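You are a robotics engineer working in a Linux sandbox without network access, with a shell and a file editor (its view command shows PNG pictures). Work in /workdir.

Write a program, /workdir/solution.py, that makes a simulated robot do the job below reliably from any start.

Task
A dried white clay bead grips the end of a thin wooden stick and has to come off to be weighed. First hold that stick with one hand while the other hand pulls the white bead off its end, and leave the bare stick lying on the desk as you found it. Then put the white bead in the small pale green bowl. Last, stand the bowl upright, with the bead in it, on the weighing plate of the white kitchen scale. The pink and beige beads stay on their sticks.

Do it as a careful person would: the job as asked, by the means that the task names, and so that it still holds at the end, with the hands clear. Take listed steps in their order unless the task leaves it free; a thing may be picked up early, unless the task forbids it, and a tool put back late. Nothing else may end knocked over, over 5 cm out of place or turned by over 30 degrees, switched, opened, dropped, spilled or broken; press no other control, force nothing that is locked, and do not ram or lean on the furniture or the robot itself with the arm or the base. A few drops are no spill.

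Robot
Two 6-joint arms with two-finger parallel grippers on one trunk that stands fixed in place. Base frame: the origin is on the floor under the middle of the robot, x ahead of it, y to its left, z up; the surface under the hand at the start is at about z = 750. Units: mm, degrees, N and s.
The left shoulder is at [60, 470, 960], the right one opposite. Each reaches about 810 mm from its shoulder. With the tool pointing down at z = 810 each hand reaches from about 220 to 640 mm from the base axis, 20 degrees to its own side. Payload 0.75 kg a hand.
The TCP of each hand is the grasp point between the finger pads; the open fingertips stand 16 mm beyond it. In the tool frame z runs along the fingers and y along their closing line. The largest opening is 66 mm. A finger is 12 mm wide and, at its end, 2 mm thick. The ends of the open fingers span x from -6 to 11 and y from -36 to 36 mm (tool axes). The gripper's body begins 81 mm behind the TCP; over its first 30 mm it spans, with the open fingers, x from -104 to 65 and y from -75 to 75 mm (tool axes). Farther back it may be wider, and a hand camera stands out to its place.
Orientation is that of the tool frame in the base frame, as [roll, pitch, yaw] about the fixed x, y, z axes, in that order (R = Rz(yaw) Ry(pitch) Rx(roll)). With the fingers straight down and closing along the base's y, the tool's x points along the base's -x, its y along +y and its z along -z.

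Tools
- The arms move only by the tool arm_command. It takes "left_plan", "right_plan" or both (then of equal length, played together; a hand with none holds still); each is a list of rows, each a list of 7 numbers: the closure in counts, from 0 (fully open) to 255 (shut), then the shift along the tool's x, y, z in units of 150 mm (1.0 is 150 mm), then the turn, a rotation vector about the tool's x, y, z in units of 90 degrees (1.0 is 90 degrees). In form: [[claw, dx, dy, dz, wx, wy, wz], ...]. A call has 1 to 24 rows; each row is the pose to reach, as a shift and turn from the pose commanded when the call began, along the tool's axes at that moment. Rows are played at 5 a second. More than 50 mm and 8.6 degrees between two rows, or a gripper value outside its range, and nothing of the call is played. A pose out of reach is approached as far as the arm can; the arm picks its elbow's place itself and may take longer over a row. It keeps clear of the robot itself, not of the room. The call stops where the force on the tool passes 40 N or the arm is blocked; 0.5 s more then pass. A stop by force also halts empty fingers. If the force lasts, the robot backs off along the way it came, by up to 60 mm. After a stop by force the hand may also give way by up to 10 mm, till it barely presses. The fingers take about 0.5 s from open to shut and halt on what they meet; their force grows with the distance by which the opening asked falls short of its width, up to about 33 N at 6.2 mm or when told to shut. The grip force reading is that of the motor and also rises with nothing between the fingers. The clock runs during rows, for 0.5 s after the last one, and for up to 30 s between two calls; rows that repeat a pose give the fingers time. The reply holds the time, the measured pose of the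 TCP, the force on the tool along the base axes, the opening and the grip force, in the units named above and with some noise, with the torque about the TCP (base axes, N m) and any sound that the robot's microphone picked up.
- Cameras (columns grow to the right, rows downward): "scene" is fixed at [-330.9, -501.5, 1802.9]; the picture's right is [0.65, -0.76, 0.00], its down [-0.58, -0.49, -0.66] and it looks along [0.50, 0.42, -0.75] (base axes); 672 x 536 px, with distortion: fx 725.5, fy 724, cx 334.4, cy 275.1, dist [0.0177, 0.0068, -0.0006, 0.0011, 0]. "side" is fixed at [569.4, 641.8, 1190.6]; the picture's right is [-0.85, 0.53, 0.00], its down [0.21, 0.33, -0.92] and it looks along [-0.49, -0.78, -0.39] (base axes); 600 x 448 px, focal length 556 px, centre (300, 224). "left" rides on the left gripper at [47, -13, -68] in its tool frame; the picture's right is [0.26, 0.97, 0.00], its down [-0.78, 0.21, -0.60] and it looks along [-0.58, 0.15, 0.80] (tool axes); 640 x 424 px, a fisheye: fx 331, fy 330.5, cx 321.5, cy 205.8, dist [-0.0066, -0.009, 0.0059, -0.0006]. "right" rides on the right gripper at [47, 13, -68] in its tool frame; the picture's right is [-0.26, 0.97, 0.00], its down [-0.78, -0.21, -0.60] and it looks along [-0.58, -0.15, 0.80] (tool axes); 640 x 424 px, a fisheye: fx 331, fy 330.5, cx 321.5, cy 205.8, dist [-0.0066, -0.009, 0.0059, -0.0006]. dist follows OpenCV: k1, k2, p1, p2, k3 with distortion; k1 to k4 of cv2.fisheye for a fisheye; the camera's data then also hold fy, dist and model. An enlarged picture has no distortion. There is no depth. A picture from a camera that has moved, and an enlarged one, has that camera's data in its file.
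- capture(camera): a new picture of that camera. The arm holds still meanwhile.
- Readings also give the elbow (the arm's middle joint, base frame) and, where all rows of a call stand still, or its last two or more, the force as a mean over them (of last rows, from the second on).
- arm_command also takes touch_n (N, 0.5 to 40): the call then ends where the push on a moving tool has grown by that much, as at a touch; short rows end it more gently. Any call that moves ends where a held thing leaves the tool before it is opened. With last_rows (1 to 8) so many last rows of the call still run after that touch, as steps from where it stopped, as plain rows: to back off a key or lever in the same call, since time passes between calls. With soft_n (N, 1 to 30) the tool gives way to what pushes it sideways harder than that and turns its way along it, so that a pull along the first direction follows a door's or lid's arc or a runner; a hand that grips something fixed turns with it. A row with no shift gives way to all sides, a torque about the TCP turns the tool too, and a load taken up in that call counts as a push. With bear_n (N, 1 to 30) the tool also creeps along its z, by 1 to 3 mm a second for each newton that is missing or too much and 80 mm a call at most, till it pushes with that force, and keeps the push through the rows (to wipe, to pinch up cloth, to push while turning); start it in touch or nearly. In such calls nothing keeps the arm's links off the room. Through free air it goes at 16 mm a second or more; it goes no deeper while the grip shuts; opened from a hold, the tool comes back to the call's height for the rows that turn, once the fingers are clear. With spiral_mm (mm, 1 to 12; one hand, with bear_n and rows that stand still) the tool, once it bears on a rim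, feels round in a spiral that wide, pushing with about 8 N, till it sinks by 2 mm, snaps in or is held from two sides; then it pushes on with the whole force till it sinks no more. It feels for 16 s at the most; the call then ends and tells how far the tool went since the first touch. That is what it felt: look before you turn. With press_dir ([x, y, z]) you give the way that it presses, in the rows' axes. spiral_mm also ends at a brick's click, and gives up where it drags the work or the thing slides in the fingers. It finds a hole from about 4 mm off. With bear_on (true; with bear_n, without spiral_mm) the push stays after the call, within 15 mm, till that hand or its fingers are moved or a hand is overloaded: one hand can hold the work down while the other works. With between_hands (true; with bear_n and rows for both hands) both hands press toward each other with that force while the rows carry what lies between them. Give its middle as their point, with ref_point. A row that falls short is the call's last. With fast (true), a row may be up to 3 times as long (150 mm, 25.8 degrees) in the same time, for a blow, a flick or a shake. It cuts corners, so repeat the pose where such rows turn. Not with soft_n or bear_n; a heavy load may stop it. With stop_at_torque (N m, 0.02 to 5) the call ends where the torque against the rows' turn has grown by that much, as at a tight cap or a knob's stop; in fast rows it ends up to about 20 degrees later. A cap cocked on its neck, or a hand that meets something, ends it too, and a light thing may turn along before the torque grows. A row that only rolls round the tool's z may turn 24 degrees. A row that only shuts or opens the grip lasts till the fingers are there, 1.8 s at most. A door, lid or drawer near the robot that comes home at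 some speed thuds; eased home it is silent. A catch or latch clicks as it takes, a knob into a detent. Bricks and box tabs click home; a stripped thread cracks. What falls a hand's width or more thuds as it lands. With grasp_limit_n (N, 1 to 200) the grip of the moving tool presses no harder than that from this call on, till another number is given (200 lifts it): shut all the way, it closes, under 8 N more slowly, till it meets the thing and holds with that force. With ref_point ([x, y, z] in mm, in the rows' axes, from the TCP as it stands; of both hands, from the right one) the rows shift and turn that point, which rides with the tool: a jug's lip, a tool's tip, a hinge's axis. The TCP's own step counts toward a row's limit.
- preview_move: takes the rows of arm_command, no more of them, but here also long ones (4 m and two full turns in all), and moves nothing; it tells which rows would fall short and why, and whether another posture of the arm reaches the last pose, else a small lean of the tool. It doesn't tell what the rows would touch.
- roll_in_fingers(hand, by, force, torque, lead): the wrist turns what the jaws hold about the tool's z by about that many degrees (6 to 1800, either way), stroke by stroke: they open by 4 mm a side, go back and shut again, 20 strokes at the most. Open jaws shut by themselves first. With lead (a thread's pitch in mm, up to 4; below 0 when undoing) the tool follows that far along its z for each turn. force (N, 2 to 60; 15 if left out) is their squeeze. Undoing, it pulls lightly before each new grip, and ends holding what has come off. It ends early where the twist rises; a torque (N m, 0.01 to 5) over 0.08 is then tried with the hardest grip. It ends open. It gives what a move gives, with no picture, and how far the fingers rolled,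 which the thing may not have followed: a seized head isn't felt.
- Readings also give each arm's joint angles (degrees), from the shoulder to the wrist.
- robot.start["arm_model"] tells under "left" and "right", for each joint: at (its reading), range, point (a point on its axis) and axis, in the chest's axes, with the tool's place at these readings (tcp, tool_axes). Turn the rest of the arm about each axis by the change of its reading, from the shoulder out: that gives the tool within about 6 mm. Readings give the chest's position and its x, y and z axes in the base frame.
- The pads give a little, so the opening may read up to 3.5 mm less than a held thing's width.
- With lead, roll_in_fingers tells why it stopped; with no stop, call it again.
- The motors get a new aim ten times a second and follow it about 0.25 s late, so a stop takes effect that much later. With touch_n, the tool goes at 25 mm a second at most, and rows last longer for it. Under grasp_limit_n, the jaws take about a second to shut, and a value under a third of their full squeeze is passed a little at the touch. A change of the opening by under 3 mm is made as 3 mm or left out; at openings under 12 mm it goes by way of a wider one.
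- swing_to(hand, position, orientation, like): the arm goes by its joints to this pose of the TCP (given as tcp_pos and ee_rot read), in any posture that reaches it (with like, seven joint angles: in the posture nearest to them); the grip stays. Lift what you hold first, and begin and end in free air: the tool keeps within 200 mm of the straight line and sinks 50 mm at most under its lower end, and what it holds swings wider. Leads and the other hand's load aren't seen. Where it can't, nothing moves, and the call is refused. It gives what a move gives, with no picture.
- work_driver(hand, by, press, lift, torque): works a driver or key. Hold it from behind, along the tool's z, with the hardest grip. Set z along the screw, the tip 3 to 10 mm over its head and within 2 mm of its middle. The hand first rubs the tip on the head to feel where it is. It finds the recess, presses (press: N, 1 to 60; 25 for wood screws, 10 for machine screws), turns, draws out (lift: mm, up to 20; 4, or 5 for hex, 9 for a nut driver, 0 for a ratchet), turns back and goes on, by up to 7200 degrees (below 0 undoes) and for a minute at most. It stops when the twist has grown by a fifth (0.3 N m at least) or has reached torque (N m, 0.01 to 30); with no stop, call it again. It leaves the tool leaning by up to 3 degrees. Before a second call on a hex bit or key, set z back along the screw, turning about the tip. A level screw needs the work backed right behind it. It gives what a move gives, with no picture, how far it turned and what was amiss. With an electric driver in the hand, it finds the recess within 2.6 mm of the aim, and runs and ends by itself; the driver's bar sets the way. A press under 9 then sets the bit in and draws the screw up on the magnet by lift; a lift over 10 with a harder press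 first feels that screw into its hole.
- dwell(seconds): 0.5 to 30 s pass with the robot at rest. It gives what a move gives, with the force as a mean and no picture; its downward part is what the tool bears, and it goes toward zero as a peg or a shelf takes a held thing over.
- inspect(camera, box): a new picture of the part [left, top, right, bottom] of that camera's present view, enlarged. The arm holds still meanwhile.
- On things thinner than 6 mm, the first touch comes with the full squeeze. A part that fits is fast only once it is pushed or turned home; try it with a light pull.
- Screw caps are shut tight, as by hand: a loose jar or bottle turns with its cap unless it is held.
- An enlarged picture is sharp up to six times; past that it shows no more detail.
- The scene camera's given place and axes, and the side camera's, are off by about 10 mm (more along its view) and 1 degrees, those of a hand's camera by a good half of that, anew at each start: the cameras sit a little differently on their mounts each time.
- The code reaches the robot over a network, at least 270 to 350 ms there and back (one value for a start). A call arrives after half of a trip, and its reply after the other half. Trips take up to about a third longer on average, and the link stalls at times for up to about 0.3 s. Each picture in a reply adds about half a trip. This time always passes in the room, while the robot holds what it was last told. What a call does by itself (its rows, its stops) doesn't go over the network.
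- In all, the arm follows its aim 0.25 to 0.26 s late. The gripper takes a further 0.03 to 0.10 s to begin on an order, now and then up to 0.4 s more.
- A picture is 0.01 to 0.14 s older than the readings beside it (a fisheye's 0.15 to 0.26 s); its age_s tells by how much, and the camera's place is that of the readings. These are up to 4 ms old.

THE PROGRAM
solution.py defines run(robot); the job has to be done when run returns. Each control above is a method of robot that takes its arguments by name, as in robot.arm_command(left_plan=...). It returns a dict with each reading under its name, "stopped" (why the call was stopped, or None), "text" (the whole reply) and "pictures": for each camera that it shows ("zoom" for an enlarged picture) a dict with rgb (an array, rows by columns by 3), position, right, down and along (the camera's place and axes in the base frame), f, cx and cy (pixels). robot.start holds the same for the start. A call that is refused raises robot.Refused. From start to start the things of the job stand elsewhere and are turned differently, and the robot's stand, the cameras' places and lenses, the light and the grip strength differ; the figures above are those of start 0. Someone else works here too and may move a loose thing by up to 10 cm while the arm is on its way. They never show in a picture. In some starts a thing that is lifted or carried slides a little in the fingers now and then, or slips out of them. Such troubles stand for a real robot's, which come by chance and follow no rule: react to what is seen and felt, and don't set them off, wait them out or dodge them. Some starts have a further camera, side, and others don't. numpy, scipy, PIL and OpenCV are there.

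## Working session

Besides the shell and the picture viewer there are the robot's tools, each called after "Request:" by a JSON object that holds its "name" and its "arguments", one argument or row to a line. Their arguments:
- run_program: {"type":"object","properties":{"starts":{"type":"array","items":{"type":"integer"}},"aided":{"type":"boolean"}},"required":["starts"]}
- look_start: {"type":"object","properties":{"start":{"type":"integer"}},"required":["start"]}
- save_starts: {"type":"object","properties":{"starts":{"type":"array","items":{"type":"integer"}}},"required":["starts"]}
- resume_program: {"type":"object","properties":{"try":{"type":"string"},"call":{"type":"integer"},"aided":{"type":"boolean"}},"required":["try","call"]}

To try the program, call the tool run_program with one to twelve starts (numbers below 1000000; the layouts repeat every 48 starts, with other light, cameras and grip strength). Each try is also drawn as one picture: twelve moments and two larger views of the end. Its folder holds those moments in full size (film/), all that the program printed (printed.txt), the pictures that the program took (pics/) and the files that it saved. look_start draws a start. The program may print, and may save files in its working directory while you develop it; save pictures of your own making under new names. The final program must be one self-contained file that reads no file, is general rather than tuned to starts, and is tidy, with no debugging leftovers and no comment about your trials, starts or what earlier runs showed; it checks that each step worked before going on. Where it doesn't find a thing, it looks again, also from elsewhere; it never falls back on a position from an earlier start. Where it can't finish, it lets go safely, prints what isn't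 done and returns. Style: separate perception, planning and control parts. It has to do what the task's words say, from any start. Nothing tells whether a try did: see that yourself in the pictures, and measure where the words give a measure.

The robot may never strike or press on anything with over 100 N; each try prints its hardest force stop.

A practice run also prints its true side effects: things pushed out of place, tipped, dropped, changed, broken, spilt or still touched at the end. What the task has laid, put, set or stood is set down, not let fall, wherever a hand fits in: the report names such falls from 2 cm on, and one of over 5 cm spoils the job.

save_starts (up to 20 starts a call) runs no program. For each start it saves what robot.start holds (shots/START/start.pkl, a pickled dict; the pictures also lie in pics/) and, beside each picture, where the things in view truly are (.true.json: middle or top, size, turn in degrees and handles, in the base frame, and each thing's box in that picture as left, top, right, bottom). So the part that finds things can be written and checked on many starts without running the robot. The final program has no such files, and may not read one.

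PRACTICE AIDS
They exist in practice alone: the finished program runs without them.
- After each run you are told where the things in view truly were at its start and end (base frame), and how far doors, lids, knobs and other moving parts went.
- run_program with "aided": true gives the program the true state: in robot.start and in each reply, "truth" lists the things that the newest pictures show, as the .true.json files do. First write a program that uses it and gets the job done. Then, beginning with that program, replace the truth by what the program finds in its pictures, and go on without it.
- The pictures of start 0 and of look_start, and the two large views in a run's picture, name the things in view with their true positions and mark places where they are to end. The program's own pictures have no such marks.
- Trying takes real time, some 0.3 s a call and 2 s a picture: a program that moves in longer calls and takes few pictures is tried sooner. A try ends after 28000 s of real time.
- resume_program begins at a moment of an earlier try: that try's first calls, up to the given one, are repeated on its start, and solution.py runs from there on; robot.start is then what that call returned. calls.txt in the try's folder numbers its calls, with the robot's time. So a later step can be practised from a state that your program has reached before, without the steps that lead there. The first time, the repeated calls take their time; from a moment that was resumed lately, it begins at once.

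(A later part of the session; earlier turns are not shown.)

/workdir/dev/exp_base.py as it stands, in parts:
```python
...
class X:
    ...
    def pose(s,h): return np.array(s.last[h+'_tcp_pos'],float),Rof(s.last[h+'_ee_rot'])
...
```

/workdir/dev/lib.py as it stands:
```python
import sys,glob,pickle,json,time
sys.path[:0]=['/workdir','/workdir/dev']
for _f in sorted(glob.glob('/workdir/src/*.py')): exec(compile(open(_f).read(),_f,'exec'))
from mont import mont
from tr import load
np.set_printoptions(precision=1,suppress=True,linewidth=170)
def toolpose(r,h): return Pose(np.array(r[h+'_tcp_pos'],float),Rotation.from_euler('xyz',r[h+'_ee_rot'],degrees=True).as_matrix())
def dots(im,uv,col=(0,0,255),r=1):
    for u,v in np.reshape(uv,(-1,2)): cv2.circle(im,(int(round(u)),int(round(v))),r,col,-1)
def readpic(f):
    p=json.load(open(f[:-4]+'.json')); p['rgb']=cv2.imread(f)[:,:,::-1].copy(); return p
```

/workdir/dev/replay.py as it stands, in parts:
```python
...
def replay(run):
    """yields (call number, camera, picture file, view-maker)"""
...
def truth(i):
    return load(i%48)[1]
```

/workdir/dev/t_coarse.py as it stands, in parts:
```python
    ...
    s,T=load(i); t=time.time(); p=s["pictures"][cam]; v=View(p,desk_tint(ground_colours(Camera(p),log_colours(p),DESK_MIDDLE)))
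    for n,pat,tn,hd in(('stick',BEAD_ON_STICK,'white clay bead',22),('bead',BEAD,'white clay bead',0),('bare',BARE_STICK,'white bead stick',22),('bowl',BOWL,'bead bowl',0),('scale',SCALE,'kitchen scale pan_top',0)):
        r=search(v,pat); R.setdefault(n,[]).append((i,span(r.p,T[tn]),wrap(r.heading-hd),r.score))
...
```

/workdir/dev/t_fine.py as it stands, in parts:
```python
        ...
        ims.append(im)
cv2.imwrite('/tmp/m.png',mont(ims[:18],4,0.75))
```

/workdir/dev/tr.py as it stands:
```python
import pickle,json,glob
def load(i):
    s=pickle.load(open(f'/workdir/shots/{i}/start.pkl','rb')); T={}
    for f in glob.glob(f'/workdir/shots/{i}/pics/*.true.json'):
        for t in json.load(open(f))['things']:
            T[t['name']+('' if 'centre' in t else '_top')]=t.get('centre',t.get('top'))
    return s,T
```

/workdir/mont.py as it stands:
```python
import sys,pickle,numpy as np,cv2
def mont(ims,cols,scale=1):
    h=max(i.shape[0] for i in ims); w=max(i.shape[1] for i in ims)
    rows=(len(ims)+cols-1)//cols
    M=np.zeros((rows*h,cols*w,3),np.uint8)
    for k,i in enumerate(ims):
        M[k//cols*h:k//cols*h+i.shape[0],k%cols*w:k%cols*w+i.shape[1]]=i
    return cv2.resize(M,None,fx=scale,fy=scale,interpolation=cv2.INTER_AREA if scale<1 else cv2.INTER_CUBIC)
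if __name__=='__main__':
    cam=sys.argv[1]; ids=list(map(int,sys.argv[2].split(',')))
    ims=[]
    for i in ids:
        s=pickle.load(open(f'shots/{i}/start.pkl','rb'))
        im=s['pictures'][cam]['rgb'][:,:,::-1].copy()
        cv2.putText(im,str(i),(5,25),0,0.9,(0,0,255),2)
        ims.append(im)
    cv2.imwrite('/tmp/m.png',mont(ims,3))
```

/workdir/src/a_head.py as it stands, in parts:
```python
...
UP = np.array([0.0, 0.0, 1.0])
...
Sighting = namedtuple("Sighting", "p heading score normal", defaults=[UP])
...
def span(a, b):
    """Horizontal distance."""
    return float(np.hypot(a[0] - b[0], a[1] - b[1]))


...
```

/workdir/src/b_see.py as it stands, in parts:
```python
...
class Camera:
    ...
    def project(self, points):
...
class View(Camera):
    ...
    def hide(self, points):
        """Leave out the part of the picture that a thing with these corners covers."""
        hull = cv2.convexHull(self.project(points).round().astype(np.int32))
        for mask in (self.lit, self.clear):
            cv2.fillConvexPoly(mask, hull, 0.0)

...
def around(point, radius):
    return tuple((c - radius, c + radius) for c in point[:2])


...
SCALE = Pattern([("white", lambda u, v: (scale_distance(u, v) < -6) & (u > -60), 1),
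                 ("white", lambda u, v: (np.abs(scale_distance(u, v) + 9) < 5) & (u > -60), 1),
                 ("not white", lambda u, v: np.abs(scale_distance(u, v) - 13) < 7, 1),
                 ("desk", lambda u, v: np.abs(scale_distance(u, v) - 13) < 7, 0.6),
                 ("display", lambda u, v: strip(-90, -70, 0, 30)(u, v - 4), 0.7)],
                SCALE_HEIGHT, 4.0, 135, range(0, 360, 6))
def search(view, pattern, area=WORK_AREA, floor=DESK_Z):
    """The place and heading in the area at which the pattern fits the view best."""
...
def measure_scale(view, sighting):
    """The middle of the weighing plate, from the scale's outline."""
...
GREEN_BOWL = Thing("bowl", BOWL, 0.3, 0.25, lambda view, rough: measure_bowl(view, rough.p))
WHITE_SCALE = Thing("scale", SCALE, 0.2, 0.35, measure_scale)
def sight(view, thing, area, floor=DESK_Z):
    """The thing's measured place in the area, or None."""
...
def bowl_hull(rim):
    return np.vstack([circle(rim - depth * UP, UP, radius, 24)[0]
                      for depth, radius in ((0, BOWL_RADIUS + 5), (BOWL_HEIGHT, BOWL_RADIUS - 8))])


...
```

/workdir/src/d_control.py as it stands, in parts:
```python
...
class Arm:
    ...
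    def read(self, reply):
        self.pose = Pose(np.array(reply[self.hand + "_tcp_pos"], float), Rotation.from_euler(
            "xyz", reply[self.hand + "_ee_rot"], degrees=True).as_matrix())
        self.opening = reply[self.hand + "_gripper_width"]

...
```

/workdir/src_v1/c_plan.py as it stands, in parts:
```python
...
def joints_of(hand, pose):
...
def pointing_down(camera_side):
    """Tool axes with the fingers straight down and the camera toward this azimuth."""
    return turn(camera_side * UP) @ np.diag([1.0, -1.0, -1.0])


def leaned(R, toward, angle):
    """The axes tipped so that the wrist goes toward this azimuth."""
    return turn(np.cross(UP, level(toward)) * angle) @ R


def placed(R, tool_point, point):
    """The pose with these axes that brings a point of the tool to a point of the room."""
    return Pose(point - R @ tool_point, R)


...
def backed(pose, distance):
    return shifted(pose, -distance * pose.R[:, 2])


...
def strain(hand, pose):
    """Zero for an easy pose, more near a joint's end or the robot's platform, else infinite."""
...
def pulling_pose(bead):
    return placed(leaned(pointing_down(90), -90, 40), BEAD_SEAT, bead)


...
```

```bash
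cd /workdir; cat > /tmp/t6.py <<'E'
exec(open('/workdir/dev/replay.py').read())
ims=[]
for s in (3,4,5,10,11,12):
    run=f'runs/009_start{s}'; T=truth(s); plate=np.array(T['kitchen scale pan_top']); ref=None
    for n,cam,f,v,pic,arms in replay(run):
        L=arms['left'].pose.p
        if cam=='scene':
            if ref is None: ref=sight(v,WHITE_SCALE,around(plate,80)); print(s,'ref',ref.p-plate,'%.1f %.2f'%(ref.heading,ref.score))
            elif span(L,plate)<80:
                r=search(v,SCALE,around(ref.p,130)); g=measure_scale(v,r)
                print('  scene raw  ',r.p-ref.p,'%.0f %.2f'%(r.heading,r.score),g.p-ref.p,'%.1f %.2f'%(g.heading,g.score))
                v.hide(bowl_hull(ref.p+53*UP))
                r=search(v,SCALE,around(ref.p,130)); g=measure_scale(v,r)
                print('  scene hid  ',r.p-ref.p,'%.0f %.2f'%(r.heading,r.score),g.p-ref.p,'%.1f %.2f'%(g.heading,g.score))
                im=pic['rgb'][:,:,::-1]*(.4+.6*v.lit[...,None]); c=v.project(plate).astype(int); ims.append(cv2.resize(im[c[1]-70:c[1]+70,c[0]-100:c[0]+100].astype(np.uint8),(640,424)))
        if cam=='left' and span(L,plate)<80:
            b=sight(v,GREEN_BOWL,around(plate,60),768 if L[2]>850 else 786)
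            if b: v.hide(bowl_hull(b.p))
            r=search(v,SCALE,around(plate,120)); g=measure_scale(v,r); g2=measure_scale(v,Sighting(plate,0.,1.))
            print('  left z%.0f'%L[2],b and b.p-plate,r.p-plate,'%.0f %.2f'%(r.heading,r.score),g.p-plate,'%.1f %.2f'%(g.heading,g.score),'| direct',g2.p-plate,'%.1f %.2f'%(g2.heading,g2.score))
            if b and s in (3,10,11): ims.append((pic['rgb'][:,:,::-1]*(.4+.6*v.clear[...,None])).astype(np.uint8))
cv2.imwrite('/tmp/m.png',mont(ims[:16],4,0.55))
E
python3 /tmp/t6.py
```

```text
3 ref [-18.6 -13.  -15.2] 1.1 0.93
  left z893 None [0. 0. 0.] 0 0.22 [-0.2  2.7 -1.7] 2.2 0.62 | direct [-0.2  2.7 -1.7] 2.2 0.62
  left z825 None [-24. -28.   0.] 210 0.13 [-21.7 -28.5   6.3] 201.1 0.04 | direct [-0.7  1.  -4.4] 1.8 0.17
  scene raw   [14.   2.  15.2] 6 0.30 [0.5 0.2 0.8] 1.4 0.78
  scene hid   [10.   2.  15.2] 6 0.34 [0.6 0.2 1. ] 1.5 0.68
  left z918 [ 3.1  6.1 34. ] [ 0. -4.  0.] 0 0.25 [ 2.3  1.4 -1.2] 2.4 0.45 | direct [ 2.3  1.4 -1.2] 2.4 0.45
  left z918 [ 2.7  6.  34. ] [ 0. -4.  0.] 0 0.24 [ 2.1  1.4 -1.4] 2.3 0.44 | direct [ 2.1  1.4 -1.5] 2.3 0.44
4 ref [ 12.4  -5.8 -10.4] -0.0 0.76
  left z893 None [0. 0. 0.] 0 0.22 [-0.6  0.9 -1.8] 1.0 0.65 | direct [-0.6  0.9 -1.8] 1.0 0.65
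  left z822 [-0.1  2.1 51.2] [0. 4. 0.] 96 0.04 [-20.3  -2.3   0.5] 91.2 0.14 | direct [4.1 0.3 0.1] 1.1 0.17
  scene raw   [-10.   -2.   10.4] 0 0.34 [-6.4  5.  15.9] 0.7 0.47
  scene hid   [-10.    2.   10.4] 0 0.59 [-4.4  3.7 10.7] 1.0 0.42
  left z920 [ 0.4 -1.6 32.9] [0. 4. 0.] 0 0.15 [-0.1 -0.6 -1. ] 1.0 0.47 | direct [-0.2 -0.6 -1. ] 1.0 0.47
  left z920 [ 0.4 -1.6 33. ] [0. 4. 0.] 0 0.16 [ 0.3 -0.7 -1. ] 1.0 0.48 | direct [ 0.3 -0.7 -1.1] 1.0 0.48
5 ref [ -3.2 -32.1 -12.2] -0.6 0.82
  scene raw   [-6.  -2.  12.2] 0 0.78 [ 0.4 -0.2 -1. ] -0.7 0.93
  scene hid   [-6.  -2.  12.2] 0 0.61 [ 0.8 -0.6 -2.6] -1.0 0.78
  scene raw   [-6.  -2.  12.2] 0 0.78 [ 0.3 -0.2 -0.9] -0.8 0.92
  scene hid   [-6.  -2.  12.2] 0 0.61 [ 0.6 -0.4 -1.8] -1.1 0.75
  scene raw   [-6.  -2.  12.2] 0 0.76 [ 0.8 -0.3 -1.7] -0.7 0.93
  scene hid   [-6.  -2.  12.2] 0 0.59 [ 1.3 -0.6 -3. ] -1.0 0.78
  left z893 None [0. 4. 0.] 0 0.22 [ 1.9  5.2 -1.5] 0.7 0.61 | direct [ 1.9  5.2 -1.5] 0.7 0.61
  left z818 None [-52.   0.   0.] 168 0.05 [-53.7  -3.4  17.3] 179.3 0.20 | direct [-18.3  -4.   19.9] -0.5 0.20
  scene raw   [-6.  -2.  12.2] 0 0.36 [-0.8  0.4  1.7] -0.4 0.67
  scene hid   [-6.  -2.  12.2] 0 0.53 [0.6 0.3 3.1] -0.4 0.62
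  left z914 [ 3.2 10.1 29.9] [116.  60.   0.] 156 0.10 [116.2  58.3  23. ] 179.5 0.75 | direct [-4.3  4.1 -4.8] 0.4 0.48
  left z914 [ 3.2 10.2 30.2] [116.  60.   0.] 156 0.10 [116.3  58.3  23.1] 179.6 0.75 | direct [-4.5  4.1 -4.7] 0.5 0.48
10 ref [15.   6.8  4.7] -0.5 0.81
  left z893 None [0. 0. 0.] 0 0.22 [ 0.5 -0.6 -1.3] -1.0 0.62 | direct [ 0.5 -0.6 -1.3] -1.0 0.62
  left z825 [ 3.2  1.9 53.3] [-4.  0.  0.] 84 0.07 [-4.8 -1.6 -0.2] 89.4 0.12 | direct [ 3.7  0.4 -1.4] -0.5 0.19
  scene raw   [ 2.  -2.  -4.7] 0 0.42 [ 0.1 -0.5 -0.2] -1.1 0.57
  scene hid   [ 2.  -2.  -4.7] 0 0.62 [ 0.9  0.7 -1.5] -0.3 0.50
  left z920 [ 6.8 -2.1 35.1] [4. 0. 0.] 0 0.16 [ 1.2 -1.1  0.1] -0.9 0.46 | direct [ 1.3 -1.1 -0. ] -0.8 0.47
  left z920 [ 7.  -2.  35.1] [4. 0. 0.] 0 0.16 [ 1.7 -1.1 -0. ] -0.9 0.47 | direct [ 1.8 -1.1 -0. ] -0.9 0.47
11 ref [-3.3  1.4  4.1] -0.3 0.87
  left z894 None [-4.  4.  0.] 0 0.28 [-2.2  6.7 -0.7] -3.5 0.70 | direct [-2.2  6.7 -0.7] -3.5 0.70
  left z826 None [-36.  12.   0.] 180 0.20 [-31.3  12.4  -7.6] 177.9 0.35 | direct [  4.6  11.1 -10.2] -2.1 0.35
  scene raw   [-2.  -2.  -4.1] 0 0.37 [ 1.2 -0.1  1.3] -0.3 0.73
  scene hid   [-2.  -2.  -4.1] 0 0.54 [ 1.2 -0.2  1.6] -0.3 0.64
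  left z919 [-4.2 11.4 31.3] [-4. 12.  0.] 0 0.38 [ 0.5 13.  -3. ] -2.5 0.52 | direct [ 0.5 12.9 -3. ] -2.5 0.53
  left z919 [-4.2 11.3 31.4] [-4. 12.  0.] 0 0.38 [ 0.4 12.8 -3.3] -2.6 0.53 | direct [ 0.3 12.8 -3.4] -2.6 0.49
12 ref [ 4.5 12.6  2.4] -1.3 0.81
  scene raw   [ 2.  -2.  -2.4] 0 0.82 [-0.7 -1.2  1.2] -1.1 0.78
  scene hid   [ 2.  -2.  -2.4] 0 0.66 [ 0.9  1.  -0.8] -1.2 0.56
  scene raw   [ 2.  -2.  -2.4] 0 0.82 [-0.5 -1.1  1.1] -1.2 0.79
  scene hid   [ 2.  -2.  -2.4] 0 0.65 [ 1.1  1.1 -1. ] -1.3 0.57
  scene raw   [ 2.  -2.  -2.4] 0 0.82 [ 0.1 -0.3  0.1] -1.3 0.76
  scene hid   [ 2.  -2.  -2.4] 0 0.66 [ 1.6  1.8 -1.8] -1.4 0.54
  left z893 None [4. 0. 0.] 0 0.23 [ 2.8 -0.6 -1.9] 0.4 0.65 | direct [ 2.8 -0.6 -1.9] 0.4 0.65
  left z891 None [0. 4. 0.] 0 0.19 [ 2.8 -0.4 -2.2] 0.4 0.53 | direct [ 2.9 -0.4 -2.2] 0.4 0.53
  left z820 [ 1.2 -2.3 46.3] [0. 4. 0.] 90 0.03 [-2.5 -1.7  0.9] 90.5 0.13 | direct [-5.1  0.4  1.8] 0.6 0.14
  scene raw   [ 2.  -2.  -2.4] 0 0.37 [ 1.2  1.7 -1.7] -0.7 0.56
  scene hid   [ 2.  -2.  -2.4] 0 0.65 [ 1.   1.3 -1.5] -0.9 0.56
  left z920 [ 5.5 -1.  29.9] [0. 4. 0.] 90 0.13 [0.5 0.2 2.7] 91.3 0.27 | direct [ 1.4  1.9 -5.2] 1.0 0.41
```

View /tmp/m.png

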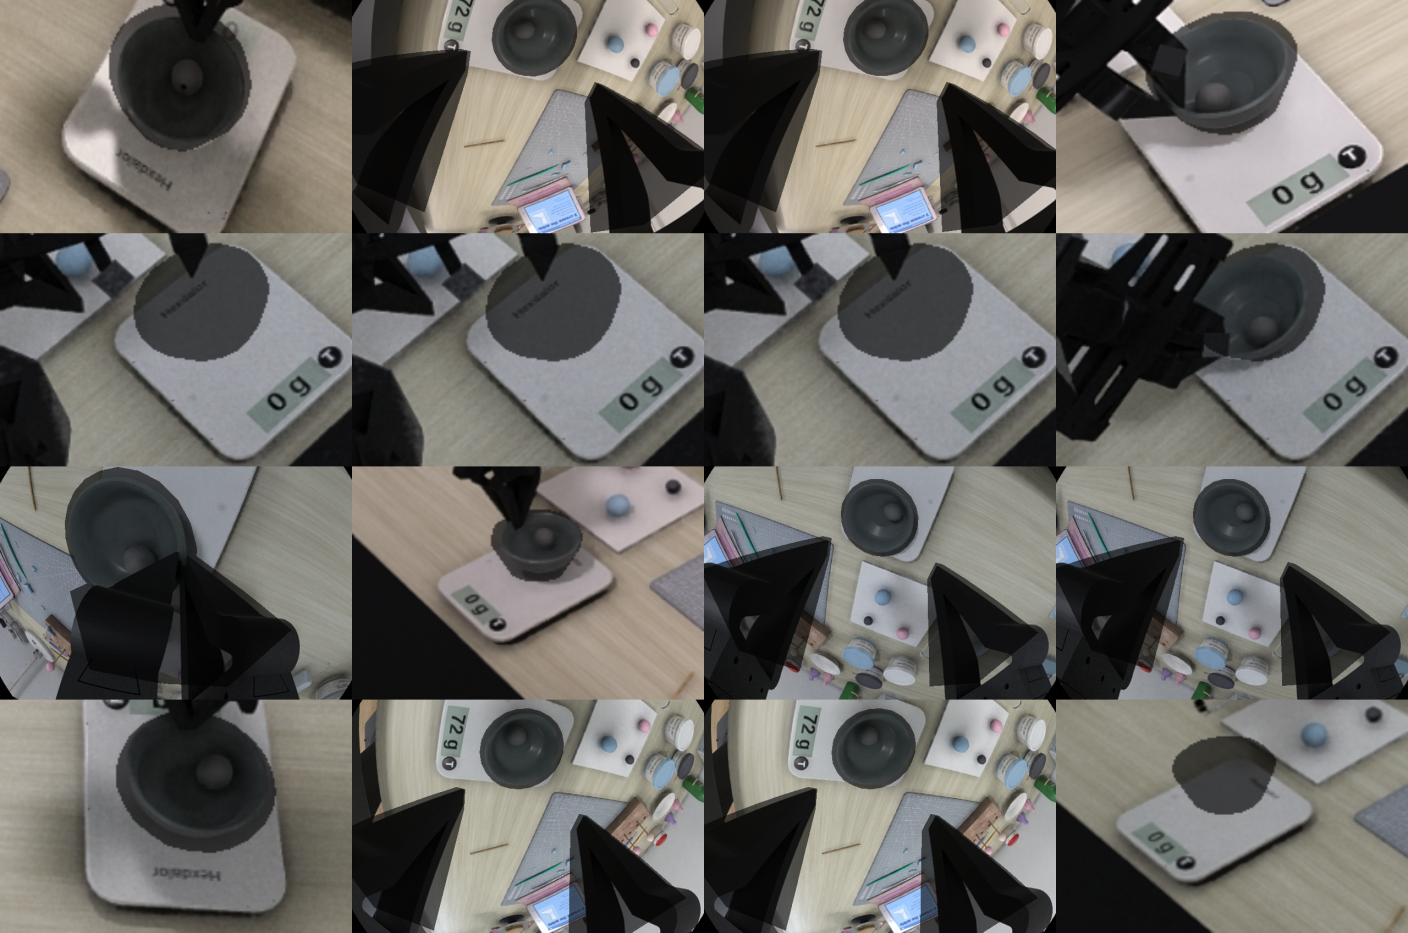

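```bash
cd /workdir; cat > /tmp/t7.py <<'E'
exec(open('/workdir/dev/lib.py').read())
b=np.array([44,0,7.])
for x in range(290,500,30):
    row=[]
    for y in (-50,-25,0,25,50):
        p=np.array([x,y,812.]); L=placed(leaned(pointing_down(-90), 90, 30), b, p); R=pulling_pose(p)
        row.append('%3.0f/%3.0f/%3.0f (%2.0f %2.0f)'%(strain('left',L),strain('right',R),strain('right',backed(R,130)),joints_of('left',L)[4],joints_of('right',R)[4]))
    print(x,'  '.join(row))
for i in range(48):
    T=load(i)[1]
    if T['white bead stick'][0]>340: print(i,T['white bead stick'][:2],T['bead bowl'][:2],end=' | ')
E
python3 /tmp/t7.py
```

```text
290   1/  3/  0 (26 24)    2/  4/  0 (25 23)    3/  4/  0 (24 23)    4/  4/  0 (23 23)    4/  4/  0 (23 23)
320   0/  0/  0 (29 27)    0/  1/  0 (28 26)    0/  1/  0 (27 26)    1/  1/  0 (26 26)    1/  1/  0 (26 26)
350   0/  0/  0 (33 30)    0/  0/  0 (31 29)    0/  0/  0 (30 29)    0/  0/  0 (29 29)    0/  0/  0 (29 30)
380   0/  0/  0 (36 33)    0/  0/  0 (35 32)    0/  0/  0 (34 32)    0/  0/  0 (33 32)    0/  0/  0 (32 33)
410   0/  0/  0 (40 36)    0/  0/  0 (39 36)    0/  0/  0 (37 36)    0/  0/  0 (37 36)    0/  0/  0 (36 37)
440   0/  0/  0 (45 39)    0/  0/  0 (43 39)    0/  0/  0 (42 40)    0/  0/  0 (40 40)    0/  0/  0 (40 42)
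470   1/  0/  0 (50 43)    0/  0/  0 (48 43)    0/  0/  0 (46 44)    0/  0/  0 (45 45)    0/  4/  0 (44 47)
9 [483.0, -14.0] [379.0, -151.0] | 11 [383.0, 36.0] [337.0, -66.0] | 13 [383.0, 36.0] [272.0, -209.0] | 15 [383.0, -14.0] [277.0, -138.0] | 21 [383.0, -14.0] [312.0, -111.0] | 22 [383.0, 36.0] [267.0, -114.0] | 27 [383.0, 86.0] [311.0, -70.0] | 28 [383.0, 36.0] [303.0, -257.0] | 37 [383.0, 36.0] [306.0, -261.0] | 
```

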